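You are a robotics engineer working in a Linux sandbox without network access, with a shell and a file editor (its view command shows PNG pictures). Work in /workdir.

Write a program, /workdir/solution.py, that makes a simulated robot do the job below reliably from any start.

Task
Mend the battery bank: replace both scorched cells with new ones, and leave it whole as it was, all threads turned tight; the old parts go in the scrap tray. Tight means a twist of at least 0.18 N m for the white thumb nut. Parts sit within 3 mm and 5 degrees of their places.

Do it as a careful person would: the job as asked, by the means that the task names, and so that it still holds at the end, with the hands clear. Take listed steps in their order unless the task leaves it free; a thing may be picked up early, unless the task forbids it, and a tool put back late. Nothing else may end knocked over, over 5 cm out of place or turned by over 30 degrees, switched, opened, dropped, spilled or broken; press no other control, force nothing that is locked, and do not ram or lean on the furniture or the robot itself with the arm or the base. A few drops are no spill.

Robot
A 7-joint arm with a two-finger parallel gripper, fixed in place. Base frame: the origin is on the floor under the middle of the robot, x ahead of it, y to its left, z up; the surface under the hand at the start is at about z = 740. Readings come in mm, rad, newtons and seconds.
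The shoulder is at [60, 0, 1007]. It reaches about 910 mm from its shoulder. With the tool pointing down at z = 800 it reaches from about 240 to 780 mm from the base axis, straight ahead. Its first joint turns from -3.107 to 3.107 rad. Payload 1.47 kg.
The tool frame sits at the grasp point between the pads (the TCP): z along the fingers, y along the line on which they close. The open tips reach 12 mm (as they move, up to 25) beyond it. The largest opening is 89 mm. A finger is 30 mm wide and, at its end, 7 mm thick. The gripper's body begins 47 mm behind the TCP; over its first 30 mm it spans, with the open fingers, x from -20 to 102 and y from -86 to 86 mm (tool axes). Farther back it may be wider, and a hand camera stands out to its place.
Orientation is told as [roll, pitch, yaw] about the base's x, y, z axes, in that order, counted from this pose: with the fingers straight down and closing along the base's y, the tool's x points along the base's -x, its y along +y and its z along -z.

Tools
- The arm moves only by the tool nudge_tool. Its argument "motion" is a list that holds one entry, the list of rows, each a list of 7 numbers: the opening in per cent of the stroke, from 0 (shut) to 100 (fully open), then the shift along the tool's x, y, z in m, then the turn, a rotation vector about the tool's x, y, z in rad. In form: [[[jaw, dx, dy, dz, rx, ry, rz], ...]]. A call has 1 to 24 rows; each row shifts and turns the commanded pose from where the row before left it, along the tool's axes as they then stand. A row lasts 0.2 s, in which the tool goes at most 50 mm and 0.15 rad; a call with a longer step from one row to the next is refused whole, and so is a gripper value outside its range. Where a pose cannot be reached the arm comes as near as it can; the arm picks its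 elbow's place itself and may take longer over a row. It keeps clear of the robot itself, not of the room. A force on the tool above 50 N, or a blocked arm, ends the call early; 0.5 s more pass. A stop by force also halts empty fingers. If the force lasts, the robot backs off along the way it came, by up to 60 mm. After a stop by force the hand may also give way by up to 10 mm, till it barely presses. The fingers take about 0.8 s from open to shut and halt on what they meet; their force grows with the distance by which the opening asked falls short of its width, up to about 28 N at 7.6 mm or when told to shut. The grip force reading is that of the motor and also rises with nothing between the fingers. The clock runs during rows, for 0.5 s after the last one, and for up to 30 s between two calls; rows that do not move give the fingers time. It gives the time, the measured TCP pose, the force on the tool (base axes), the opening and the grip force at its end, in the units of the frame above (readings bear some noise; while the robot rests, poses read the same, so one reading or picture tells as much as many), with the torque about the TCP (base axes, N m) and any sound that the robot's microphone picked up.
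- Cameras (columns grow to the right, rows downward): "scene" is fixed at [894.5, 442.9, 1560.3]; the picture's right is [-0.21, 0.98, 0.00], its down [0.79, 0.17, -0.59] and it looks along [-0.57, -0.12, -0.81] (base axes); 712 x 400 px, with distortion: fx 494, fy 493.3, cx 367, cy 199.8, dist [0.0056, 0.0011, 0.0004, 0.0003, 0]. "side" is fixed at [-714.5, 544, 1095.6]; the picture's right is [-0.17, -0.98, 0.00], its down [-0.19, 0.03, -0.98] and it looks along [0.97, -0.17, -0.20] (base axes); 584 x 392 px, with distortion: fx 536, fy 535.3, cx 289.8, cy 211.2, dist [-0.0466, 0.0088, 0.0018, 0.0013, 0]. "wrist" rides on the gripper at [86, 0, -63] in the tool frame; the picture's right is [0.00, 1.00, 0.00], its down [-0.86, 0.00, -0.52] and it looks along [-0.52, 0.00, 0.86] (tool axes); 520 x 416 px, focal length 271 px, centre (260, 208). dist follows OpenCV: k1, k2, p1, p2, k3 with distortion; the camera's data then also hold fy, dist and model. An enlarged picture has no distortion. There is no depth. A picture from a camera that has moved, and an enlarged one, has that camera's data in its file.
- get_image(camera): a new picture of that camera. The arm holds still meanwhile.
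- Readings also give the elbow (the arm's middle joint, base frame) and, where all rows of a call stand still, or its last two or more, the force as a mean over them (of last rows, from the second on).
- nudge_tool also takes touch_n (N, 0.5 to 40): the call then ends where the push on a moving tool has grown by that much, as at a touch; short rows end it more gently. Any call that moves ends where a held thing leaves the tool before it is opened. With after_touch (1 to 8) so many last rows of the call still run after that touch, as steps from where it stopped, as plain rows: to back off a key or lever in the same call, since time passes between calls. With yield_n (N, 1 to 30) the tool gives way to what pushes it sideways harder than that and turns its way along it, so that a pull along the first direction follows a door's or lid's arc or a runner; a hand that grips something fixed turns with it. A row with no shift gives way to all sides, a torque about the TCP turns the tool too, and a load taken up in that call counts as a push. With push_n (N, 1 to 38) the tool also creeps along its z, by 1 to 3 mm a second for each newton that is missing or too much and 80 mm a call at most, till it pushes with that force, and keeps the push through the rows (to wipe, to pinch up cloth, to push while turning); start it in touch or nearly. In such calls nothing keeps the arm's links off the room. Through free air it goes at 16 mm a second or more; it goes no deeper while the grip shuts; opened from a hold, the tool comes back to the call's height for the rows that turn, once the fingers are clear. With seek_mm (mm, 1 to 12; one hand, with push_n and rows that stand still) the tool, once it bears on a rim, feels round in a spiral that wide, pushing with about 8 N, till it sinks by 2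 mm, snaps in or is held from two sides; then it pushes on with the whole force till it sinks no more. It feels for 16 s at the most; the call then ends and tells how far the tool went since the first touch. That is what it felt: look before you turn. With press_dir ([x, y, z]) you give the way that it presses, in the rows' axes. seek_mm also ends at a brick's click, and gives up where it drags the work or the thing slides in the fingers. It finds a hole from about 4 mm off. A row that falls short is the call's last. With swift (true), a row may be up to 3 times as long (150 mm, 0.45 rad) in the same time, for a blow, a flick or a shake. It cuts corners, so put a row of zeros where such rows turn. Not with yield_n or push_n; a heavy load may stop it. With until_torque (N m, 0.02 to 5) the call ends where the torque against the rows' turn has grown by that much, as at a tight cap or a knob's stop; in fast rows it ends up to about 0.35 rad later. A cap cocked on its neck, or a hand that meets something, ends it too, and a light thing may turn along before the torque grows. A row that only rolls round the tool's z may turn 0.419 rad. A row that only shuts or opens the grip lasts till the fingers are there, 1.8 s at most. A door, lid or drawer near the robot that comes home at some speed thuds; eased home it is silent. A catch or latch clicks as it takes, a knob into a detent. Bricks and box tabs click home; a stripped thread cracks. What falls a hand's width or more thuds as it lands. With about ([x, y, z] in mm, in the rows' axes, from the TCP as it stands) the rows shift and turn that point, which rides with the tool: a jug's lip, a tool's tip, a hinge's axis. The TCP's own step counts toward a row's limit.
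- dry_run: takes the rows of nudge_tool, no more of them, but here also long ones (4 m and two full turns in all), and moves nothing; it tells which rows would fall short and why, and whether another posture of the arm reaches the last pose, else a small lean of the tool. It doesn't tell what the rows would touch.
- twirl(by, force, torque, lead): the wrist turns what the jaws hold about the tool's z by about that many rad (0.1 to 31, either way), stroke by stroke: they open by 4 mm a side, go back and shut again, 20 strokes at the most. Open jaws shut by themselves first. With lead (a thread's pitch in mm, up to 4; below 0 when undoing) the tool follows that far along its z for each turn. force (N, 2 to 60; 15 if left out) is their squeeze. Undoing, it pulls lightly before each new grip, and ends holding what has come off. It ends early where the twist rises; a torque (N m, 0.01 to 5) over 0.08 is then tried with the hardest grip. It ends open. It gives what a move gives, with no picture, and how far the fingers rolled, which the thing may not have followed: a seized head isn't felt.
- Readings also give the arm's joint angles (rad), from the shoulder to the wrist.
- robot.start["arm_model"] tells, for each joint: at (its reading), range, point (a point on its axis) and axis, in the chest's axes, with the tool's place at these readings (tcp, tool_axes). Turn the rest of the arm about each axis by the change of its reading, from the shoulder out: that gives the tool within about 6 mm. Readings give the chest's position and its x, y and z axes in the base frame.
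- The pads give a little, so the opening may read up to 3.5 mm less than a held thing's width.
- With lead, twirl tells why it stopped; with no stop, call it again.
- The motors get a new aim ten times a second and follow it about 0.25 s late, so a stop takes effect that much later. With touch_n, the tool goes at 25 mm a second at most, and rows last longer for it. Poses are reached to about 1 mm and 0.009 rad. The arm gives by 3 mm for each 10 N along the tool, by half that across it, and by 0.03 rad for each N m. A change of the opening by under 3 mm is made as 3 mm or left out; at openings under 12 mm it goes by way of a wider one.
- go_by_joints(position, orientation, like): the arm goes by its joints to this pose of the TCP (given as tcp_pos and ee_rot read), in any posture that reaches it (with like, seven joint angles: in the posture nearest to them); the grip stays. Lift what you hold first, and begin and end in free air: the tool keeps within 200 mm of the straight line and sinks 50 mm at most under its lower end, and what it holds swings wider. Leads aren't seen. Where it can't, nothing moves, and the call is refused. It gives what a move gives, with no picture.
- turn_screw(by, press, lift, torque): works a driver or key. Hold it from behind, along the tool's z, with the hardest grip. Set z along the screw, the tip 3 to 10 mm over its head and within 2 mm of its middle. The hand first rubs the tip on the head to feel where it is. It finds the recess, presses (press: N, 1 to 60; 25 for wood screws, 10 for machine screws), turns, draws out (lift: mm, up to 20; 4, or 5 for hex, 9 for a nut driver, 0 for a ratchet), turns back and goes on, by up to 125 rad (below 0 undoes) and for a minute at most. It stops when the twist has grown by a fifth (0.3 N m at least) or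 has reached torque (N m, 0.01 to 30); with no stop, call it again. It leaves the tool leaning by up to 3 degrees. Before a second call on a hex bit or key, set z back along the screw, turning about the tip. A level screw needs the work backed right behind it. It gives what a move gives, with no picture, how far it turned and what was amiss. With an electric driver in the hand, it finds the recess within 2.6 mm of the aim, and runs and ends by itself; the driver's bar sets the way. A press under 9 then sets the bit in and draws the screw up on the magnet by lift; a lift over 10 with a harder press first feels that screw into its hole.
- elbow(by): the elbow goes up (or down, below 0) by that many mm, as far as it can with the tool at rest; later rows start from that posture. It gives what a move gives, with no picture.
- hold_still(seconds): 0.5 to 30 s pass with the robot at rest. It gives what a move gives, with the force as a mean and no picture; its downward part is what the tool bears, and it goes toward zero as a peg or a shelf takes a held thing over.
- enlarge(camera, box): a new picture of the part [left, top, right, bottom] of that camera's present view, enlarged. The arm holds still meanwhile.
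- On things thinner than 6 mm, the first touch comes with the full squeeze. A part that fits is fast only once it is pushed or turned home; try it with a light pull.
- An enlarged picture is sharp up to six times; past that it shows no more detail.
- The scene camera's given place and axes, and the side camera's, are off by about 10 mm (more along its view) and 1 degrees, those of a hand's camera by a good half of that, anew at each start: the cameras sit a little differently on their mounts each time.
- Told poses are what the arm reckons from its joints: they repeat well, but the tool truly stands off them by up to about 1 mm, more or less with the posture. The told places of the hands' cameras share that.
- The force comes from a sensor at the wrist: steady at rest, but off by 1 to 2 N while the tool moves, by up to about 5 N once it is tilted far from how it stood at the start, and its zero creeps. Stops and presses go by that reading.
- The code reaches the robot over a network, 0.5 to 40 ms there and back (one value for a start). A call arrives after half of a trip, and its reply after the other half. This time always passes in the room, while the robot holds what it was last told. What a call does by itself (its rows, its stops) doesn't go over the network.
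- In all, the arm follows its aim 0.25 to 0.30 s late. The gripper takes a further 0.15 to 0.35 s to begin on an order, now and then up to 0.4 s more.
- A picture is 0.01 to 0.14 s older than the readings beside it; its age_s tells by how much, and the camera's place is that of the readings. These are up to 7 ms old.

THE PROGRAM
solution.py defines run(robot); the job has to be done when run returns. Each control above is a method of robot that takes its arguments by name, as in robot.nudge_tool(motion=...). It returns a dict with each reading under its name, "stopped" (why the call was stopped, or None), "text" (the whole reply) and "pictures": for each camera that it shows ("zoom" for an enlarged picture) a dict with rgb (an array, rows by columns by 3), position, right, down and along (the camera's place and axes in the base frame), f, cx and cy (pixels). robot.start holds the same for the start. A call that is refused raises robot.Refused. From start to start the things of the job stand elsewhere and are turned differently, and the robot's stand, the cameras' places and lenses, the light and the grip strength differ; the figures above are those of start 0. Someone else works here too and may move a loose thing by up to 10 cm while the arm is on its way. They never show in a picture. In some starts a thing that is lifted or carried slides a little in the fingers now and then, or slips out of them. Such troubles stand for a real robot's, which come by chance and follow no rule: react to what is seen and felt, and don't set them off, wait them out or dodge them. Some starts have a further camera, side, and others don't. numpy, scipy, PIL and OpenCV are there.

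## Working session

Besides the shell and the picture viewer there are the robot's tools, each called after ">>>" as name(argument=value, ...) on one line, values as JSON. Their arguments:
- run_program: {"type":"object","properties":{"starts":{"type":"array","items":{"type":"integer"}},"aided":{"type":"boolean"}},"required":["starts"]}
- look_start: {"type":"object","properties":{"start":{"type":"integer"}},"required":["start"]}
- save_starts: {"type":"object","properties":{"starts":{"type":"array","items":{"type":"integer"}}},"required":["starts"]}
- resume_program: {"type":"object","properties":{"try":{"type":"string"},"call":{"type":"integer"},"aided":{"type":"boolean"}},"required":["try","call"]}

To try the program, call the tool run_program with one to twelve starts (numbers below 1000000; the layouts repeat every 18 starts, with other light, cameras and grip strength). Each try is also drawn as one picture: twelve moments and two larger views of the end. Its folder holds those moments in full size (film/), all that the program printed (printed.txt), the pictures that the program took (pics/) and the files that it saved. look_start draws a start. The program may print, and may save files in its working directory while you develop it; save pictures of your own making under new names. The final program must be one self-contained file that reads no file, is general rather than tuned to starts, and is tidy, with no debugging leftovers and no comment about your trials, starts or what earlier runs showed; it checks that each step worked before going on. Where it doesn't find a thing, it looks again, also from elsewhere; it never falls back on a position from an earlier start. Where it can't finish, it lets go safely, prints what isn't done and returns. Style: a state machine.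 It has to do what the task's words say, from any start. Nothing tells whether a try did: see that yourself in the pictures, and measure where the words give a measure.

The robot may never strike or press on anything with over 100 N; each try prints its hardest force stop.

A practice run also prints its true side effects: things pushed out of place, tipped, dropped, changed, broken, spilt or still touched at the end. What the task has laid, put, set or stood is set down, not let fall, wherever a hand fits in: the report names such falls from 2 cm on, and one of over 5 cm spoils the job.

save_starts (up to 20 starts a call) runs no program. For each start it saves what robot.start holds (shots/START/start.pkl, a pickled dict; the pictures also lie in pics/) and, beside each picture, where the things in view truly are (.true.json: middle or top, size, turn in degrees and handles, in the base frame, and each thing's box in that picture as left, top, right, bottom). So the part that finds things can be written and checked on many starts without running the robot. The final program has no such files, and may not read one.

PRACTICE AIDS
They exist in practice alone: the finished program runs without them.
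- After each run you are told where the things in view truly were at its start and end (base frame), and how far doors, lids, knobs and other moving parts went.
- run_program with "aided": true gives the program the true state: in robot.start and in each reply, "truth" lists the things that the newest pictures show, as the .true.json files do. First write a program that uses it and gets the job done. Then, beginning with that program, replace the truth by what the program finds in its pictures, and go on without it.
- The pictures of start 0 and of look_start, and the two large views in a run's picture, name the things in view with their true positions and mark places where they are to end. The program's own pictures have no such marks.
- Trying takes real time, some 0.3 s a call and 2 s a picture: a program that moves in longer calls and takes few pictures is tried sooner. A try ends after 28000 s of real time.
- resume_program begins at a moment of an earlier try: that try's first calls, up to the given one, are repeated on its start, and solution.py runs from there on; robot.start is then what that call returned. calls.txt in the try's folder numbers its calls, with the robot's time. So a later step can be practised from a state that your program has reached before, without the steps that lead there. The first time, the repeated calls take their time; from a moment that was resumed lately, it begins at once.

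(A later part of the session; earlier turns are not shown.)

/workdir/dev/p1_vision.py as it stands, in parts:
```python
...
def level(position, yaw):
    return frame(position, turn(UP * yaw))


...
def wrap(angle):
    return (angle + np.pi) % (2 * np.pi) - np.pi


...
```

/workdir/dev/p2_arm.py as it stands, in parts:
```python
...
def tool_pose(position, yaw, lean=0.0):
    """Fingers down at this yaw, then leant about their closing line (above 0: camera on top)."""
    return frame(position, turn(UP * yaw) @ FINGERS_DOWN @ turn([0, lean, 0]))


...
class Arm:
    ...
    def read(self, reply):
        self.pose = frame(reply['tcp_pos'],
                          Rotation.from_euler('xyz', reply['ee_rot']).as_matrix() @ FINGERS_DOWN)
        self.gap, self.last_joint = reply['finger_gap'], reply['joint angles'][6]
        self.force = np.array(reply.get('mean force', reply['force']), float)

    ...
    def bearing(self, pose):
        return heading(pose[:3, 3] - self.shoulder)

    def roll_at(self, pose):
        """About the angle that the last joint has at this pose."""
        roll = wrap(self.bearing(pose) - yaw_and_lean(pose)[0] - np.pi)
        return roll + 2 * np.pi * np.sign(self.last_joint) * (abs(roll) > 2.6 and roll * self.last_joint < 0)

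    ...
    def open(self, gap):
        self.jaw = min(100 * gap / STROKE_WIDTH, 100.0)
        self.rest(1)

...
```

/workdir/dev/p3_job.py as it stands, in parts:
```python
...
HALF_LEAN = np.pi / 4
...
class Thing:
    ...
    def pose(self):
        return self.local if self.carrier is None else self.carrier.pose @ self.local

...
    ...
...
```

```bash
                return True
        return False


class Handling(Bench):
    """Picking things up and setting them down."""

    def grip_pose(self, thing, yaw, lean):
        """The tool pose that takes a round part across its width, as deep as it allows."""
        heights, middle = thing.corners[:, 2], place(thing.pose, thing.shape[0].middle)
        tips = max(heights.max() - GRIP_DEPTH, heights.min() + TIP_CLEARANCE)
        rise, sine = (heights.max() - tips) / 2, abs(np.sin(lean))
        aside = (15 - rise * sine) * abs(lean) / HALF_LEAN * 0.7
        contact = [-np.sign(lean) * aside, 0, fingertip(thing.width) - (rise - sine * (15 - aside)) / np.cos(lean)]
        return tool_pose([*middle[:2], tips + rise], yaw, lean) @ frame(-np.array(contact))

    def grip_poses(self, thing, leans):
        """The tool poses that can take the thing, the handiest first."""
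        pose = thing.pose
        if thing is self.lid:
            on_handle = frame((0, 0, 8 + TIP_CLEARANCE + fingertip(thing.width)), FINGERS_DOWN)
            return sorted((pose @ level((0, 0, 0), yaw) @ on_handle for yaw in (0, np.pi)),
                          key=lambda grip: -grip[:3, 1] @ self.bank.pose[:3, 1])
        if abs(pose[2, 2]) > 0.96:
            yaws = self.yaw - np.radians([0, 15, -15, 30, -30, *range(45, 226, 15)])
            return [self.grip_pose(thing, yaw, lean) for lean in leans for yaw in yaws]
        yaw = heading(pose[:3, 2])
        return [self.grip_pose(thing, yaw + flip, lean * side)
                for lean in leans for flip, side in ((0, 1), (np.pi, -1))]

    def hover_pose(self, thing, grip):
        """The grip pose drawn back until the fingertips are well above the thing."""
        back = (thing.corners[:, 2].max() + 56 - grip[2, 3]) / -grip[2, 2]
        return grip @ frame(-UP * max(back, 45))

    def choose_grip(self, thing, leans):
        """The first grip with room to spare, else the roomiest that fits at all, else None."""
        obstacles, best, most = self.obstacles(thing), None, 0.8
        for grip in self.grip_poses(thing, leans):
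            hover = self.hover_pose(thing, grip)
            if self.arm.reaches(grip) and self.arm.reaches(hover):
                room = self.room(self.arm.line(hover, grip, 15.0), obstacles, thing.width + FINGER_ROOM)
                if room > most + 0.5:
                    best, most = grip, room
                if most > 2:
                    break
        return best

    def approach(self, thing, leans=(0,)):
        """Hover over the thing with open fingers and look at it. Returns the grip pose."""
        self.arm.open(thing.width + FINGER_ROOM)
        for _ in range(3):
            grip = self.choose_grip(thing, leans)
            if grip is None:
                raise Trouble(f'the hand cannot get at the {thing.name}')
            self.travel(self.hover_pose(thing, grip))
            known = thing.pose
            if thing.carrier is self.bank:
                self.refine(self.bank)
            if self.refine(thing, 1.5 if thing.carrier is self.bank else 4.0) < 5:
                return thing.pose @ inverse(known) @ grip
        raise Trouble(f'the {thing.name} does not keep its place')

    def lower_onto(self, thing, grip):
        self.arm.move(shifted(grip, grip[:3, 2] * ((self.arm.aim[:3, 3] - grip[:3, 3]) @ grip[:3, 2])), within=0.9)
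        if self.arm.feel(grip[:3, 3] - self.arm.aim[:3, 3], 4.0) and self.arm.miss(grip) > 3:
            raise Trouble(f'the fingers met something on the way to the {thing.name}')

    def close_on(self, thing):
        self.arm.close()
        if abs(self.arm.gap - thing.width) > 3.5:
            raise Trouble(f'the fingers missed the {thing.name}')

    def take_up(self, thing):
        """Note that the thing rides in the fingers now, which have centred it."""
        thing.put(thing.pose, self.arm)
        thing.local[1, 3] -= place(thing.local, thing.shape[0].middle)[1]

    def pick(self, thing, leans=(0,), lift=25.0):
        self.lower_onto(thing, self.approach(thing, leans))
        self.close_on(thing)
        self.take_up(thing)
        if self.arm.feel(UP * lift, 6.0):
            self.check_grip()
            raise Trouble(f'the {thing.name} sticks')
        self.check_grip()

    def let_go(self):
        """Open the fingers and draw them back over the thing that they held."""
        thing, grip = self.held, self.arm.aim
        self.settle(thing, thing.pose)
        self.arm.open(thing.width + FINGER_ROOM)
        self.arm.move(self.hover_pose(thing, grip), 15.0)

    def carry_pose(self, middle, tipped, yaw):
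        """The tool pose that holds the load's middle at a point, with its axis tipped so far."""
        thing = self.held
        axis = thing.local[:3, 2]
        leans = [wrap(np.arctan2(axis[0], -axis[2]) * -1 + side * tipped) for side in (1, -1)]
        pose = tool_pose(middle, yaw, min(leans, key=abs))
        return pose @ frame(-place(thing.local, thing.shape[0].middle))

    def resting_pose(self, spot, tipped, yaw):
        """The tool pose at which the load, tipped so far, just rests on a level spot."""
        thing, pose = self.held, self.carry_pose(spot, tipped, yaw)
        corners = place(pose @ thing.local, np.vstack([part.corners for part in thing.shape]))
        tips = place(pose, np.vstack([part.corners for part in finger_shape(thing.width)]))
        return shifted(pose, UP * (spot[2] - min(corners[:, 2].min(), tips[:, 2].min() - 1.5)))

    def choose_spot(self, spots, tipped, yaws, room, on_table):
        """The first spot and yaw at which the load can be set down, as a tool pose."""
        thing, obstacles = self.held, Boxes(self.placed(self.held))
        walls = Boxes(self.surroundings()[1:])
        for spot in spots:
            for yaw in yaws:
                pose = self.resting_pose(spot, tipped, yaw)
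                raised = shifted(pose, UP * 8)
                poses = [raised, shifted(pose, UP * 50), pose @ frame(-UP * 70)]
                if not all(self.arm.reaches(p) for p in poses):
                    continue
                gap, load = thing.width + FINGER_ROOM, [(thing.shape, thing.local)]
                if min(self.room(poses, obstacles, gap, load) - room, self.room(poses, walls, gap) - 5) < 0:
                    continue
                footprint = place(pose @ thing.local, thing.shape[0].corners) * (1, 1, 0) + UP * spot[2]
                ring = spot + (footprint - spot) + 22 * np.array([unit(p - spot) for p in footprint])
                between = np.linspace(spot, ring, 8).reshape(-1, 3)
                if not on_table or self.is_bare(between):
                    return pose
        raise Trouble(f'there is no room to set the {thing.name} down')

    def set_down(self, pose):
        """Lower the load until it touches, at about this tool pose, and let go."""
        thing = self.held
        self.travel(shifted(pose, UP * (SLIDE_ROOM + 8)))
        touched = self.arm.feel(-UP * (SLIDE_ROOM + 14))
        self.check_grip()
        if not touched:
            raise Trouble(f'nothing bears the {thing.name} where it was to be set down')
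        thing.put(shifted(thing.pose, UP * (pose[2, 3] - self.arm.pose[2, 3])), self.arm)
        self.let_go()

    def park(self, near, tipped=0.0, yaws=(0,)):
        """Set the load down on bare table before the bank, near a point of the bank's frame."""
        spots = sorted(((x, y) for x in range(-300, 301, 15) for y in range(-135, -64, 10)),
                       key=lambda spot: np.hypot(spot[0] - near[0], 2 * (spot[1] - near[1])))
        self.set_down(self.choose_spot((self.at(x, y, 0) for x, y in spots), tipped,
                                       [self.yaw + yaw for yaw in yaws], 14, on_table=True))

    def make_handy(self, thing):
        """Shift or stand up a round part until it is upright where the hand can take it from above."""
        for _ in range(6):
            tipped = np.pi / 2 * round(tilt(thing.pose) / (np.pi / 2))
            if tipped == 0 and self.choose_grip(thing, (0,)) is not None:
                return
            every_yaw = -np.radians([90, 60, 120, 30, 150, 0, 180])
            if tipped and self.choose_grip(thing, (HALF_LEAN,)) is not None:
                self.pick(thing, (HALF_LEAN,))
                tipped -= np.pi / 2
            else:
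                self.pick(thing, (0, 0.3, 0.55, HALF_LEAN))
                every_yaw = (0, -np.pi) if tipped else every_yaw
            self.refine_held()
            self.park((self.in_bank_frame(thing.pose)[0], -105), tipped, every_yaw)
        raise Trouble(f'the {thing.name} could not be stood up')

    def insert(self, seat_index, entry, depth):
        """Bring the load over its seat in the bank and lower it in.

        `entry` is how far above its seat it begins to mate, `depth` how much of that it must sink.
        """
        thing = self.held
        for attempt in range(4):
            above = entry + SLIDE_ROOM + 10
            self.travel(shifted(self.seated_pose(seat_index), UP * above))
            self.refine(self.bank)
            self.refine_held()
            goal = self.seated_pose(seat_index)
            if tilt(goal @ frame(axes=FINGERS_DOWN)) > 0.12:
                return False
            self.arm.move(shifted(goal, UP * (entry + 12)), 10.0, within=0.6)
            self.arm.feel(-UP * (entry + 15))
            if self.height_over(seat_index) > entry - depth:
                self.arm.seek(3 + attempt)
                if self.height_over(seat_index) > entry - depth:
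                    self.arm.feel(UP * (entry + 8), 8.0)
                    continue
            return True
        raise Trouble(f'the {thing.name} does not go into its place')

    def seated_pose(self, seat_index):
        thing = self.held
        return self.carry_pose(place(self.seats(thing)[seat_index], thing.shape[0].middle), 0.0, self.yaw)

    def height_over(self, seat_index):
        self.check_grip()
        self.refine_held()
        return self.held.pose[2, 3] - self.seats(self.held)[seat_index][2, 3]


# --------------------------------------------------------------------------------------- job

PITCH, THREAD_TURNS = 1.0, 6.0
STROKE = 3.8
LEAST_TWIST, FULL_TWIST = 0.22, 0.3
MOST_TROUBLES = 12


class Job(Handling):
    """The state machine. Each state does one step and returns the state that comes next."""

    def run(self):
        state, troubles = self.locate, 0
        while state is not None:
            try:
                state = state()
            except (Trouble, self.robot.Refused) as trouble:
                troubles += 1
                print(f'{state.__name__}: {trouble}')
                if troubles > MOST_TROUBLES:
                    return self.give_up()
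                if state != self.recover:
                    self.interrupted = state
                state = self.recover
        print('The battery bank is mended.')

    # Getting to know the bench

    def lid_in(self, view):
        """The pose and fit quality of the closed bank, as told by its lid in one picture."""
        fits = [match([view], LID, shifted(blob, -UP * 8), [12, 12, 10, 0, 0, 0.05])
                for blob in view.blobs(view.maps[ORANGE] > 0.5, self.table + NUT_SEAT, 3e3, 30e3)]
        pose, quality = max(fits, key=lambda fit: fit[1], default=(np.eye(4), 0.0))
        return self.facing_robot(shifted(pose, UP * (self.table - pose[2, 3]))), quality

    def locate(self):
        arm = self.arm
        hints = [self.lid_in(View(self.robot.start['pictures']['scene'], Camera())), self.lid_in(self.first_view)]
        stations = [pose for pose, quality in sorted(hints, key=lambda hint: -hint[1]) if quality > 0.3]
        stations += [level(arm.shoulder, arm.bearing(self.first_pose) + side - np.pi / 2) @ frame((0, 560, 0))
                     for side in (0, -0.5, 0.5, -1, 1)]
        for station in stations:
            arm.move(self.overhead(station[:3, 3], heading(station[:3, 0])))
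            view = self.look()
            pose, quality = self.lid_in(view)
            if quality > GOOD_FIT:
                self.bank.put(pose)
                for thing, seat in zip((self.lid, *self.nuts), self.seats(self.lid) + self.seats(self.nuts[0])):
                    thing.put(seat, self.bank)
                self.learn_colours(view)
                return self.calibrate
        raise Trouble('the battery bank was not found')

    def learn_colours(self, view):
        """Take the camera's colour cast and the light from the wood round the bank."""
        pixels = view.pixels(np.array([self.at(x, y, 0) for x in range(-200, 201, 8)
                                       for y in (*range(-150, -69, 8), 70, 78, 86)]))
        columns, rows = pixels[view.shows(pixels)].round().astype(int).T
        red, green, blue = view.logs[rows, columns].T
        lit = green > np.percentile(green, 75) - 0.7
        self.camera.cast = np.median([(red - green)[lit], (green - blue)[lit]], axis=1) - WOOD_HUE
        self.camera.wood_light = np.median(green[lit])

    def calibrate(self):
        """Work out how the wrist camera sits on the hand from several views of the two nuts."""
        sightings = []
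        for x, y, z, yaw in ((0, -30, 225, -90), (40, -35, 240, -180), (98, 0, 170, -180), (98, 0, 170, -90),
                             (-98, 0, 170, -90), (-40, -35, 240, 0), (-98, 0, 170, 0)):
            self.travel(self.drawn_in(tool_pose(self.at(x, y, z), self.yaw + np.radians(yaw))))
            leeway = 10.0 if len(sightings) < 4 else 4.0
            for index, nut in enumerate(self.nuts):
                if apart(nut.pose, self.arm.pose) < 160:
                    view = self.look_at(nut, 2.5 * leeway)
                    pose, quality = self.fit(nut, [view], nut.pose, [leeway] * 3 + [0, 0, 0])
                    if quality > GOOD_FIT:
                        sightings.append((view, index, view.pixels(place(pose, UP * NUT_HEIGHT))))
            self.solve_mount(sightings, 10.0)
        self.arm.close()
        handle = NUT_SEAT - 8 + LID_HEIGHT + fingertip(0)
        self.travel(tool_pose(self.at(0, 0, handle + 14), self.yaw))
        if not self.arm.feel(-UP * 28, 2.5):
            raise Trouble('the lid was not felt where it was seen')
        self.table = self.arm.pose[2, 3] - handle
        self.arm.move(shifted(self.arm.aim, UP * 25))
        if len(sightings) < 6 or self.solve_mount(sightings, 0.05) > 0.8:
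            raise Trouble('the views of the nuts do not agree')
        return self.look_round

    def solve_mount(self, sightings, height_doubt):
        """Fit the camera's mount and the bank's pose to the sightings. Returns the usual error."""
        def errors(values):
            self.camera.mount = values[:6]
            bank = level(values[6:9], values[9])
            tops = place(bank, [(x, 0, NUT_SEAT + NUT_HEIGHT) for x in STUDS])
            seen = [(view.points(pixel, tops[index, 2]) - tops[index])[:2] for view, index, pixel in sightings]
            return np.concatenate([*seen, values[:3] / 25, values[3:6] / 0.04, (values[6:] - known) / doubt])

        known = np.array([*self.bank.pose[:2, 3], self.table, self.yaw])
        doubt = np.array([200, 200, 4 * height_doubt, 2])
        values = least_squares(errors, [*self.camera.mount, *known], loss='soft_l1', f_scale=0.5,
                               x_scale=[1, 1, 1, 0.01, 0.01, 0.01, 1, 1, 1, 0.01]).x
        self.bank.put(level(values[6:9], values[9]))
        self.table = values[8]
        return np.median(np.abs(errors(values)[:2 * len(sightings)])) if sightings else np.inf

    def look_round(self):
        self.arm.open(STROKE_WIDTH)
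        self.survey()
        return self.undo_nut

    # Taking the bank apart

    def undo_nut(self):
        arm = self.arm
        nut = next((nut for nut in self.nuts if nut.carrier is self.bank), None)
        if nut is None:
            return self.lift_lid
        self.approach(nut)
        self.lower_onto(nut, self.nut_grip(nut, STROKE / 2))
        height, unloaded = arm.aim[2, 3], arm.force[2]
        for stroke in range(1, 26):
            self.close_on(nut)
            if arm.roll(-STROKE):
                raise Trouble('the hand was stopped while undoing a nut')
            if stroke * STROKE > 2 * np.pi * THREAD_TURNS - 2:
                if not arm.feel(UP * 7, 3.5) and abs(arm.force[2] - unloaded) < 2.5:
                    break
                arm.move(shifted(arm.aim, UP * (height - arm.aim[2, 3])), 4.0, within=4)
            arm.open(nut.width + FINGER_ROOM)
            arm.roll(STROKE)
        else:
            raise Trouble('a nut does not come off')
        nut.put(shifted(nut.pose, UP * (PITCH * THREAD_TURNS + 7)), self.bank)
        self.take_up(nut)
        arm.feel(UP * 10, 6.0)
        self.check_grip()
        self.refine_held()
        self.park((1.5 * self.in_bank_frame(nut.pose)[0], -85))
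        return self.undo_nut

    def nut_grip(self, nut, roll):
        """The tool pose that holds a nut on its stud with the fingertips just clear of the lid."""
        height = self.table + NUT_SEAT + TIP_CLEARANCE + fingertip(nut.width)
        pose = tool_pose([*nut.pose[:2, 3], height], 0.0)
        return pose @ level((0, 0, 0), roll - self.arm.roll_at(tool_pose(pose[:3, 3], self.yaw)) + self.yaw)

    def lift_lid(self):
        if self.lid.carrier is self.bank:
            self.pick(self.lid, lift=STUD_TIP - LID_SEAT + 8)
            self.park((0, -125))
        return self.read_cells

    def read_cells(self):
        """Tell the scorched cells from the sound ones by how blue their sides are."""
        for y, yaw in ((30, -90), (-60, -45), (10, -135)):
            self.travel(self.drawn_in(tool_pose(self.at(0, y, 175), self.yaw + np.radians(yaw))))
            view = self.look(np.array([self.at(x, 0, z) for x in (-95, 95) for z in (30, 105)]))
            blueness = []
            for seat in self.seats(self.spares[0]):
                toward = heading(view.pose[:3, 3] - seat[:3, 3])
                side = seat[:3, 3] + np.array([(9 * np.cos(a), 9 * np.sin(a), z) for z in range(26, 52, 2)
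                                               for a in toward + np.linspace(-0.7, 0.7, 7)])
                blueness.append(view.sample(BLUE, view.pixels(side)).mean())
            order = np.argsort(blueness)
            if blueness[order[2]] - blueness[order[1]] > 0.3:
                for cell, slot in zip(self.scorched + self.sound, order):
                    cell.put(self.seats(cell)[slot], self.bank)
                return self.scrap_cell
        raise Trouble('the two scorched cells cannot be told from the rest')

    def scrap_cell(self):
        cell = next((cell for cell in self.scorched if cell.carrier is not self.tray), None)
        if cell is None:
            return self.fit_cell
        self.pick(cell, (0,) if cell.carrier is self.bank else (0, 0.3, 0.55), lift=SOCKET_RIM - SOCKET_FLOOR + 6)
        tipped = np.pi / 2 * round(tilt(cell.pose) / (np.pi / 2))
        self.travel(shifted(self.tray_spot(tipped), UP * 50))
        self.refine(self.tray, 6.0)
        self.refine_held()
        self.set_down(self.tray_spot(tipped))
        return self.scrap_cell

    def tray_spot(self, tipped):
        spots = [place(self.tray.pose, [x, y, TRAY_FLOOR]) for x in (-24, 24, -12, 12, 0) for y in (0, -12, 12, -22, 22)]
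        return self.choose_spot(spots, tipped, self.yaw - np.radians([0, 90, 45]), 5, on_table=False)

    # Putting it together again

    def fit_cell(self):
        loose = [cell for cell in self.spares if cell.carrier is not self.bank]
        if not loose:
            return self.close_lid
        cell = min(loose, key=lambda cell: apart(cell.pose, frame(self.arm.shoulder)))
        self.make_handy(cell)
        self.pick(cell)
        if self.mount(SOCKET_RIM - SOCKET_FLOOR, 17):
            self.let_go()
            self.confirm(cell)
        return self.fit_cell

    def mount(self, entry, depth):
        """Put the load into the nearest free seat; if it hangs askew, set it aside instead."""
        thing = self.held
        seat = min(self.free_seats(thing), key=lambda seat: apart(seat, thing.pose))
        index = int(np.argmin([apart(seat, other) for other in self.seats(thing)]))
        if self.insert(index, entry, depth):
            return True
        self.park((self.in_bank_frame(thing.pose)[0], -105))
        return False

    def confirm(self, thing):
        """Look whether a part sits in its place in the bank."""
        seat = min(self.seats(thing), key=lambda seat: apart(seat, thing.pose))
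        view = self.look_at(thing, 12)
        pose, quality = self.fit(thing, [view], seat, [0.7, 0.7, 5, 0.01, 0.01, 0.005])
        if quality < GOOD_FIT or np.linalg.norm(pose[:3, 3] - seat[:3, 3]) > 2.5:
            thing.lose()
            raise Trouble(f'the {thing.name} does not sit in its place')
        thing.put(seat, self.bank)

    def close_lid(self):
        if self.lid.carrier is not self.bank:
            self.pick(self.lid)
            if self.mount(STUD_TIP - LID_SEAT, 16):
                self.let_go()
                self.confirm(self.lid)
            return self.close_lid
        return self.fit_nut

    def fit_nut(self):
        arm = self.arm
        nut = next((nut for nut in self.nuts if not nut.tight), None)
        if nut is None:
            return self.finish
        if nut.carrier is self.bank:
            self.approach(nut)
            self.lower_onto(nut, self.nut_grip(nut, -STROKE / 2))
            self.close_on(nut)
        else:
            self.make_handy(nut)
            self.pick(nut)
            if not self.mount(STUD_TIP - NUT_SEAT, 3):
                return self.fit_nut
            nut.put(frame([*arm.aim[:2, 3], nut.pose[2, 3]]), self.bank)
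            arm.roll_to(-STROKE / 2)
        self.run_down(nut)
        self.tighten(nut)
        arm.open(nut.width + FINGER_ROOM)
        arm.move(self.hover_pose(nut, arm.aim), 15.0)
        self.confirm(nut)
        nut.tight = True
        return self.fit_nut

    def regrip(self, nut, roll):
        arm = self.arm
        arm.open(nut.width + FINGER_ROOM)
        arm.roll_to(roll)
        grip = self.nut_grip(nut, roll)
        if arm.miss(grip) > 1.2:
            arm.move(grip, 4.0, within=1.2)
        self.close_on(nut)

    def run_down(self, nut):
        """Turn a nut down its stud until it bears on the lid."""
        for stroke in range(1, 26):
            nearly_home = stroke * STROKE > 2 * np.pi * (THREAD_TURNS - 0.5)
            if self.arm.roll(STROKE, PITCH * STROKE / (2 * np.pi), 0.17 if nearly_home else ROW_ROLL, until_torque=0.12):
                return
            self.regrip(nut, -STROKE / 2)
        raise Trouble('a nut does not take to its thread')

    def tighten(self, nut):
        """Twist a nut home from a fresh, relaxed grip, and then a little more for good measure."""
        self.regrip(nut, -1.2)
        if not self.arm.roll(1.4, step=0.06, until_torque=LEAST_TWIST):
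            raise Trouble('a nut does not get tight')
        self.regrip(nut, -0.6)
        self.arm.roll(0.6, step=0.04, until_torque=FULL_TWIST)

    def finish(self):
        """Look over the bench once more and leave the hand high above it."""
        self.arm.open(STROKE_WIDTH)
        self.survey()
        if any(cell.carrier is not self.tray for cell in self.scorched):
            return self.scrap_cell
        return None

    # When something goes wrong

    def free_hand(self):
        """Get the hand empty and out from among the things."""
        arm, thing = self.arm, self.held
        if thing is not None and arm.gap < thing.width - 5:
            thing.lose()
        elif thing is not None:
            arm.feel(UP * 25, 8.0)
            try:
                self.park((self.in_bank_frame(thing.pose)[0], -105), tilt(thing.pose), (0, -np.pi / 2, -np.pi))
            except Trouble:
                arm.feel(-UP * (arm.pose[2, 3] - self.table))
                thing.lose()
        if arm.jaw == 0:
            arm.open(arm.gap + FINGER_ROOM)
        if arm.pose[2, 3] < self.table + 165:
            arm.feel(-arm.aim[:3, 2] * 45, 8.0)

    def recover(self):
        self.free_hand()
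        if self.interrupted not in (self.locate, self.calibrate):
            self.survey()
            return self.interrupted
        self.arm.move(shifted(self.arm.aim, UP * max(self.table + 200 - self.arm.aim[2, 3], 0)))
        return self.locate

    def give_up(self):
        try:
            self.free_hand()
        except (Trouble, self.robot.Refused) as trouble:
            print(f'give_up: {trouble}')
        undone = [f'{text} ({count})' for text, count in (
            ('scorched cells not in the tray', sum(cell.carrier is not self.tray for cell in self.scorched)),
            ('new cells not in the bank', sum(cell.carrier is not self.bank for cell in self.spares)),
            ('lid not on', int(self.lid.carrier is not self.bank)),
            ('nuts not tightened', sum(not nut.tight for nut in self.nuts))) if count]
        print('The job is not finished: ' + (', '.join(undone) or 'the last check failed') + '.')


def run(robot):
    Job(robot).run()
E
cat > debug.py <<'E'


# ---- practice logging only
import builtins, time, pickle, traceback, sys
_LOG = open('log.txt', 'w')
def _log(*a): builtins.print(*a, file=_LOG, flush=True)
def print(*a):
    _log('PRINT', *a); builtins.print(*[str(x)[:150] for x in a])
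_S = {'n': 0, 'truth': [], 'clock': 0, 'job': None, 'pics': 0}
_NAMES = {'battery bank': 'battery bank case', 'scrap tray': 'scrap tray', 'lid': 'orange contact lid', 'thumb nut': 'white thumb nut', 'new cell': 'blue cell', 'sound cell': 'blue cell', 'scorched cell': 'scorched cell'}
def _r(v, d=1): return str(np.round(np.asarray(v, float), d).tolist()).replace(' ', '')
class _Robot:
    def __init__(s, r): s._r = r; s.start = r.start; s.Refused = r.Refused
    def __getattr__(s, name):
        def f(**k):
            r = getattr(s._r, name)(**k); _S['n'] += 1
            if r.get('truth'): _S['truth'] = r['truth']
            if 'tcp_pos' in r:
                _S['clock'] = r['clock']; j = _S['job']; p = np.array(r['tcp_pos'], float)
                if j is not None and j.bank.local is not None: p = place(inverse(j.bank.pose), p)
                kk = ' '.join(f'{a}={b}' for a, b in k.items() if a != 'motion')
                extra = [l for l in r['text'].split('\n') if not l.startswith(('clock', 'tcp', 'ee_', 'force', 'moment', 'finger_gap', 'grip', 'chest', 'elbow', 'joint', 'mean', 'stopped'))]
                _log(f"  #{_S['n']} t{r['clock']:.0f} n{len(k['motion'][0]) if 'motion' in k else name} {kk} p{_r(p)} q7 {r['joint angles'][6]:.2f} F{_r(r['force'])} Mz{r['moment'][2]:.2f} gap{r['finger_gap']}", (r['stopped'] or '')[:60].replace('the force on the tool changed by as much as was asked', 'TOUCH'), '|'.join(extra)[:200])
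            return r
        return f
_fit = Bench.fit
def _fit2(self, thing, views, guess, spread, pivot=None):
    pose, q = _fit(self, thing, views, guess, spread, pivot)
    caller = sys._getframe(1).f_code.co_name
    if caller in ('find', '<listcomp>', 'find_carrier') and q < 0.3: return pose, q
    zs = np.concatenate([p.corners[:, 2] for p in thing.shape]); mid = place(pose, [0, 0, (zs.min() + zs.max()) / 2])
    ts = [t for t in _S['truth'] if t['name'] == _NAMES[thing.name] and 'centre' in t]
    e = ''
    if ts:
        t = min(ts, key=lambda t: np.linalg.norm(t['centre'] - mid)); e = f"ERR{_r((mid - t['centre']) @ self.bank.pose[:3, :3])} ttilt {t['tilt']}"
        if thing in (self.bank, self.lid): e += f" dyaw {np.degrees(wrap(2 * (heading(pose[:3, 0]) - np.radians(t['yaw'])))) / 2:.1f}"
    _log(f" FIT#{_S['n']} {caller} {thing.name} q{q:.2f} at{_r(self.in_bank_frame(pose))} tilt{np.degrees(tilt(pose)):.1f} d{_r((pose - guess)[:3, 3] @ self.bank.pose[:3, :3])} {e}")
    shape = self.bank_shape() if thing is self.bank else thing.shape
    riders = [p for p in self.parts if p.carrier is thing]
    others = self.placed(thing, *riders) + [(p.shape, guess @ p.local) for p in riders]
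    pk = lambda sh: [p.__dict__ for p in sh]
    _FITS.append(dict(n=_S['n'], caller=caller, name=thing.name, views=[(v.n, v.told, v.focal, v.centre, [(pk(s), p) for s, p in v.fingers]) for v in views], cam=dict(self.camera.__dict__), shape=pk(shape), guess=guess, spread=spread, pivot=pivot, others=[(pk(s), p) for s, p in others], pose=pose, q=q, truth=ts))
    return pose, q
_FITS = []
Bench.fit = _fit2
_vinit = View.__init__
def _vinit2(self, *a, **k):
    _vinit(self, *a, **k); self.n = _S['n']
View.__init__ = _vinit2
def _wrap(cls, name):
    f = getattr(cls, name)
    def g(self, *a, **k):
        _log(f"{name} #{_S['n']} t{_S['clock']:.0f}", *[x.name for x in a if isinstance(x, Thing)])
        r = f(self, *a, **k)
        if name == 'solve_mount': _log('  mount', _r(self.camera.mount, 3), 'table %.1f' % self.table, 'res', r, 'cast', _r(self.camera.cast, 2), 'light %.0f' % np.exp(self.camera.wood_light))
        return r
    g.__name__ = name; setattr(cls, name, g)
for _n in 'locate calibrate solve_mount look_round undo_nut lift_lid read_cells scrap_cell fit_cell close_lid fit_nut finish recover pick park insert set_down make_handy run_down tighten survey'.split(): _wrap(Job, _n)
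def run(robot):
    t = time.time()
    job = _S['job'] = None
    try:
        job = _S['job'] = Job(_Robot(robot)); job.run()
    except Exception:
        _log(traceback.format_exc()); builtins.print(traceback.format_exc()[-600:])
    finally:
        pickle.dump(_FITS, open('fits.pkl', 'wb'))
        _log('real', time.time() - t, 'sim', _S['clock'])
E
cat > build.sh <<'E'
#!/bin/bash
cd /workdir/dev
cat p1_vision.py p2_arm.py p3_job.py > main.py
if [ "$1" = final ]; then cp main.py ../solution.py; else cat main.py debug.py $1 > ../solution.py; fi
python3 -m py_compile ../solution.py && rm -rf ../__pycache__
E
chmod +x build.sh; ./build.sh; cat > t2.py <<'E'
exec(open('/workdir/dev/main.py').read())
np.set_printoptions(precision=2,suppress=True)
T=tool_pose((0,0,0),0,0.54); print('x',T[:3,0],'z',T[:3,2])
T=tool_pose((0,0,0),-np.pi/2,0.54); print('x',T[:3,0],'z',T[:3,2], 'along', T[:3,:3]@[-.52,0,.86])
E
python3 t2.py
```

```text
x [-0.86  0.    0.51] z [-0.51  0.   -0.86]
x [-0.    0.86  0.51] z [-0.    0.51 -0.86] along [ 0. -0. -1.]
```

```bash
cd /workdir/dev && python3 - <<'E'
s=open('p3_job.py').read()
s=s.replace("wrap(np.arctan2(axis[0], -axis[2]) * -1 + side * tipped)","wrap(np.arctan2(axis[0], -axis[2]) + side * tipped)")
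s=s.replace('''        pose = tool_pose([*nut.pose[:2, 3], height], 0.0)
        return pose @ level((0, 0, 0), roll - self.arm.roll_at(tool_pose(pose[:3, 3], self.yaw)) + self.yaw)
''','''        return tool_pose([*nut.pose[:2, 3], height], self.arm.bearing(nut.pose) - np.pi - roll)
''')
open('p3_job.py','w').write(s)
E
cat > x_stop.py <<'E'
def _stop(self):
    self.approach(self.nuts[0]); self.approach(self.nuts[1]); self.approach(self.lid)
    for c in self.spares:
        self.approach(c,(0,.3,.55,HALF_LEAN))
Job.undo_nut=_stop
MOST_TROUBLES=0
E
./build.sh x_stop.py
```

```text
(no output)
```

>>> run_program(starts=[0,3,15,17], aided=true)

```text
start 0: the program ran to its end; ended at 77 s after 72 calls; force stops 0; side effects: none; picture: runs/013_start0/film.png
truly, at the start (base frame, mm): blue cell middle [378.0, 470.0, 798.0], turned -45.0 degrees; blue cell middle [566.0, 353.0, 772.0], turned 104.0 degrees; blue cell middle [414.0, 433.0, 798.0], turned -45.0 degrees; blue cell middle [433.0, 414.0, 798.0], turned -45.0 degrees; blue cell middle [622.0, 177.0, 772.0], turned 6.0 degrees; blue cell middle [470.0, 378.0, 798.0], turned -45.0 degrees; orange contact lid middle [424.0, 424.0, 844.0], turned -45.0 degrees; white thumb nut middle [354.0, 493.0, 846.0], turned -45.0 degrees; white thumb nut middle [493.0, 354.0, 846.0], turned -45.0 degrees; scorched cell middle [396.0, 451.0, 798.0], turned -45.0 degrees; scorched cell middle [451.0, 396.0, 798.0], turned -45.0 degrees; scrap tray top [268.0, 579.0, 744.0], turned -45.0 degrees; scrap tray middle [268.0, 579.0, 755.0], turned -45.0 degrees; white patch lead middle [47.0, 631.0, 742.0]; battery bank case middle [424.0, 424.0, 795.0], turned -45.0 degrees; yellow patch lead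 middle [125.0, 709.0, 742.0]
truly, at the end (base frame, mm): blue cell middle [378.0, 470.0, 798.0], turned -45.0 degrees; blue cell middle [566.0, 353.0, 772.0], turned 104.0 degrees; blue cell middle [414.0, 433.0, 798.0], turned -45.0 degrees; blue cell middle [433.0, 414.0, 798.0], turned -45.0 degrees; blue cell middle [622.0, 177.0, 772.0], turned 6.0 degrees; blue cell middle [470.0, 378.0, 798.0], turned -45.0 degrees; orange contact lid middle [424.0, 424.0, 844.0], turned -45.0 degrees; white thumb nut middle [354.0, 493.0, 846.0], turned -45.0 degrees; white thumb nut middle [493.0, 354.0, 846.0], turned -45.0 degrees; scorched cell middle [396.0, 451.0, 798.0], turned -45.0 degrees; scorched cell middle [451.0, 396.0, 798.0], turned -45.0 degrees; scrap tray top [268.0, 579.0, 744.0], turned -45.0 degrees; cell holder middle [579.0, 268.0, 750.0], turned -45.0 degrees; battery bank case middle [424.0, 424.0, 795.0], turned -45.0 degrees; leaflet middle [645.0, 570.0, 873.0], turned -55.0 degrees; scrap tray middle [268.0, 579.0, 755.0], turned -45.0 degrees
The battery bank is mended.

start 3: the program ran to its end; ended at 82 s after 57 calls; force stops 0; side effects: none; picture: runs/013_start3/film.png
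truly, at the start (base frame, mm): blue cell middle [749.0, 65.0, 798.0], turned -90.0 degrees; blue cell middle [647.0, -62.0, 772.0], turned 144.0 degrees; blue cell middle [749.0, 13.0, 798.0], turned -90.0 degrees; blue cell middle [749.0, -13.0, 798.0], turned -90.0 degrees; blue cell middle [873.0, -162.0, 772.0], turned 130.0 degrees; blue cell middle [749.0, -65.0, 798.0], turned -90.0 degrees; orange contact lid middle [749.0, 0.0, 844.0], turned -90.0 degrees; white thumb nut middle [749.0, 98.0, 846.0], turned -90.0 degrees; white thumb nut middle [749.0, -98.0, 846.0], turned -90.0 degrees; scorched cell middle [749.0, 39.0, 798.0], turned -90.0 degrees; scorched cell middle [749.0, -39.0, 798.0], turned -90.0 degrees; scrap tray top [749.0, 220.0, 744.0], turned -90.0 degrees; scrap tray middle [749.0, 220.0, 755.0], turned -90.0 degrees; battery bank case middle [749.0, 0.0, 795.0], turned -90.0 degrees; white patch lead middle [629.0, 413.0, 742.0]
truly, at the end (base frame, mm): blue cell middle [749.0, 65.0, 798.0], turned -90.0 degrees; blue cell middle [647.0, -62.0, 772.0], turned 144.0 degrees; blue cell middle [749.0, 13.0, 798.0], turned -90.0 degrees; blue cell middle [749.0, -13.0, 798.0], turned -90.0 degrees; blue cell middle [873.0, -162.0, 772.0], turned 130.0 degrees; blue cell middle [749.0, -65.0, 798.0], turned -90.0 degrees; orange contact lid middle [749.0, 0.0, 844.0], turned -90.0 degrees; white thumb nut middle [749.0, 98.0, 846.0], turned -90.0 degrees; white thumb nut middle [749.0, -98.0, 846.0], turned -90.0 degrees; scorched cell middle [749.0, 39.0, 798.0], turned -90.0 degrees; scorched cell middle [749.0, -39.0, 798.0], turned -90.0 degrees; scrap tray top [749.0, 220.0, 744.0], turned -90.0 degrees; cell holder middle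 [749.0, -220.0, 750.0], turned -90.0 degrees; battery bank case middle [749.0, 0.0, 795.0], turned -90.0 degrees
look_round: not found: new cell
The job is not finished: scorched cells not in the tray (2), new cells not in the bank (2), nuts not tightened (2).

start 15: the program ran to its end; ended at 76 s after 71 calls; force stops 0; side effects: none; picture: runs/013_start15/film.png
truly, at the start (base frame, mm): blue cell middle [307.0, 540.0, 798.0], turned -45.0 degrees; blue cell middle [233.0, 408.0, 772.0], turned -62.0 degrees; blue cell middle [344.0, 503.0, 798.0], turned -45.0 degrees; blue cell middle [362.0, 485.0, 798.0], turned -45.0 degrees; blue cell middle [553.0, 469.0, 772.0], turned 64.0 degrees; blue cell middle [399.0, 448.0, 798.0], turned -45.0 degrees; orange contact lid middle [353.0, 494.0, 844.0], turned -45.0 degrees; white thumb nut middle [284.0, 564.0, 846.0], turned -45.0 degrees; white thumb nut middle [422.0, 425.0, 846.0], turned -45.0 degrees; scorched cell middle [325.0, 522.0, 798.0], turned -45.0 degrees; scorched cell middle [380.0, 467.0, 798.0], turned -45.0 degrees; scrap tray top [197.0, 650.0, 744.0], turned -45.0 degrees; battery bank case middle [353.0, 494.0, 795.0], turned -45.0 degrees; cell holder middle [508.0, 339.0, 750.0], turned -45.0 degrees
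truly, at the end (base frame, mm): blue cell middle [307.0, 540.0, 798.0], turned -45.0 degrees; blue cell middle [233.0, 408.0, 772.0], turned -62.0 degrees; blue cell middle [344.0, 503.0, 798.0], turned -45.0 degrees; blue cell middle [362.0, 485.0, 798.0], turned -45.0 degrees; blue cell middle [553.0, 469.0, 772.0], turned 64.0 degrees; blue cell middle [399.0, 448.0, 798.0], turned -45.0 degrees; orange contact lid middle [353.0, 494.0, 844.0], turned -45.0 degrees; white thumb nut middle [284.0, 564.0, 846.0], turned -45.0 degrees; white thumb nut middle [422.0, 425.0, 846.0], turned -45.0 degrees; scorched cell middle [325.0, 522.0, 798.0], turned -45.0 degrees; scorched cell middle [380.0, 467.0, 798.0], turned -45.0 degrees; scrap tray top [197.0, 650.0, 744.0], turned -45.0 degrees; cell holder middle [508.0, 339.0, 750.0], turned -45.0 degrees; battery bank case middle [353.0, 494.0, 795.0], turned -45.0 degrees; leaflet middle [477.0, 751.0, 873.0], turned -40.0 degrees; scrap tray middle [197.0, 650.0, 755.0], turned -45.0 degrees
The battery bank is mended.

start 17: the program ran to its end; ended at 93 s after 75 calls; force stops 0; side effects: none; picture: runs/013_start17/film.png
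truly, at the start (base frame, mm): blue cell middle [699.0, 115.0, 798.0], turned -90.0 degrees; blue cell middle [632.0, -196.0, 772.0], turned 148.0 degrees; blue cell middle [699.0, 63.0, 798.0], turned -90.0 degrees; blue cell middle [699.0, 37.0, 798.0], turned -90.0 degrees; blue cell middle [874.0, 94.0, 772.0], turned 99.0 degrees; blue cell middle [699.0, -15.0, 798.0], turned -90.0 degrees; orange contact lid middle [699.0, 50.0, 844.0], turned -90.0 degrees; white thumb nut middle [699.0, 148.0, 846.0], turned -90.0 degrees; white thumb nut middle [699.0, -48.0, 846.0], turned -90.0 degrees; scorched cell middle [699.0, 89.0, 798.0], turned -90.0 degrees; scorched cell middle [699.0, 11.0, 798.0], turned -90.0 degrees; scrap tray top [699.0, 270.0, 744.0], turned -90.0 degrees; cell holder middle [699.0, -170.0, 750.0], turned -90.0 degrees
truly, at the end (base frame, mm): blue cell middle [699.0, 115.0, 798.0], turned -90.0 degrees; blue cell middle [632.0, -196.0, 772.0], turned 148.0 degrees; blue cell middle [699.0, 63.0, 798.0], turned -90.0 degrees; blue cell middle [699.0, 37.0, 798.0], turned -90.0 degrees; blue cell middle [874.0, 94.0, 772.0], turned 99.0 degrees; blue cell middle [699.0, -15.0, 798.0], turned -90.0 degrees; orange contact lid middle [699.0, 50.0, 844.0], turned -90.0 degrees; white thumb nut middle [699.0, 148.0, 846.0], turned -90.0 degrees; white thumb nut middle [699.0, -48.0, 846.0], turned -90.0 degrees; scorched cell middle [699.0, 89.0, 798.0], turned -90.0 degrees; scorched cell middle [699.0, 11.0, 798.0], turned -90.0 degrees; scrap tray top [699.0, 270.0, 744.0], turned -90.0 degrees; battery bank case middle [699.0, 50.0, 795.0], turned -90.0 degrees; leaflet middle [1020.0, 29.0, 873.0], turned -96.0 degrees; scrap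 tray middle [699.0, 270.0, 755.0], turned -90.0 degrees; cell holder middle [699.0, -170.0, 750.0], turned -90.0 degrees
The battery bank is mended.
```

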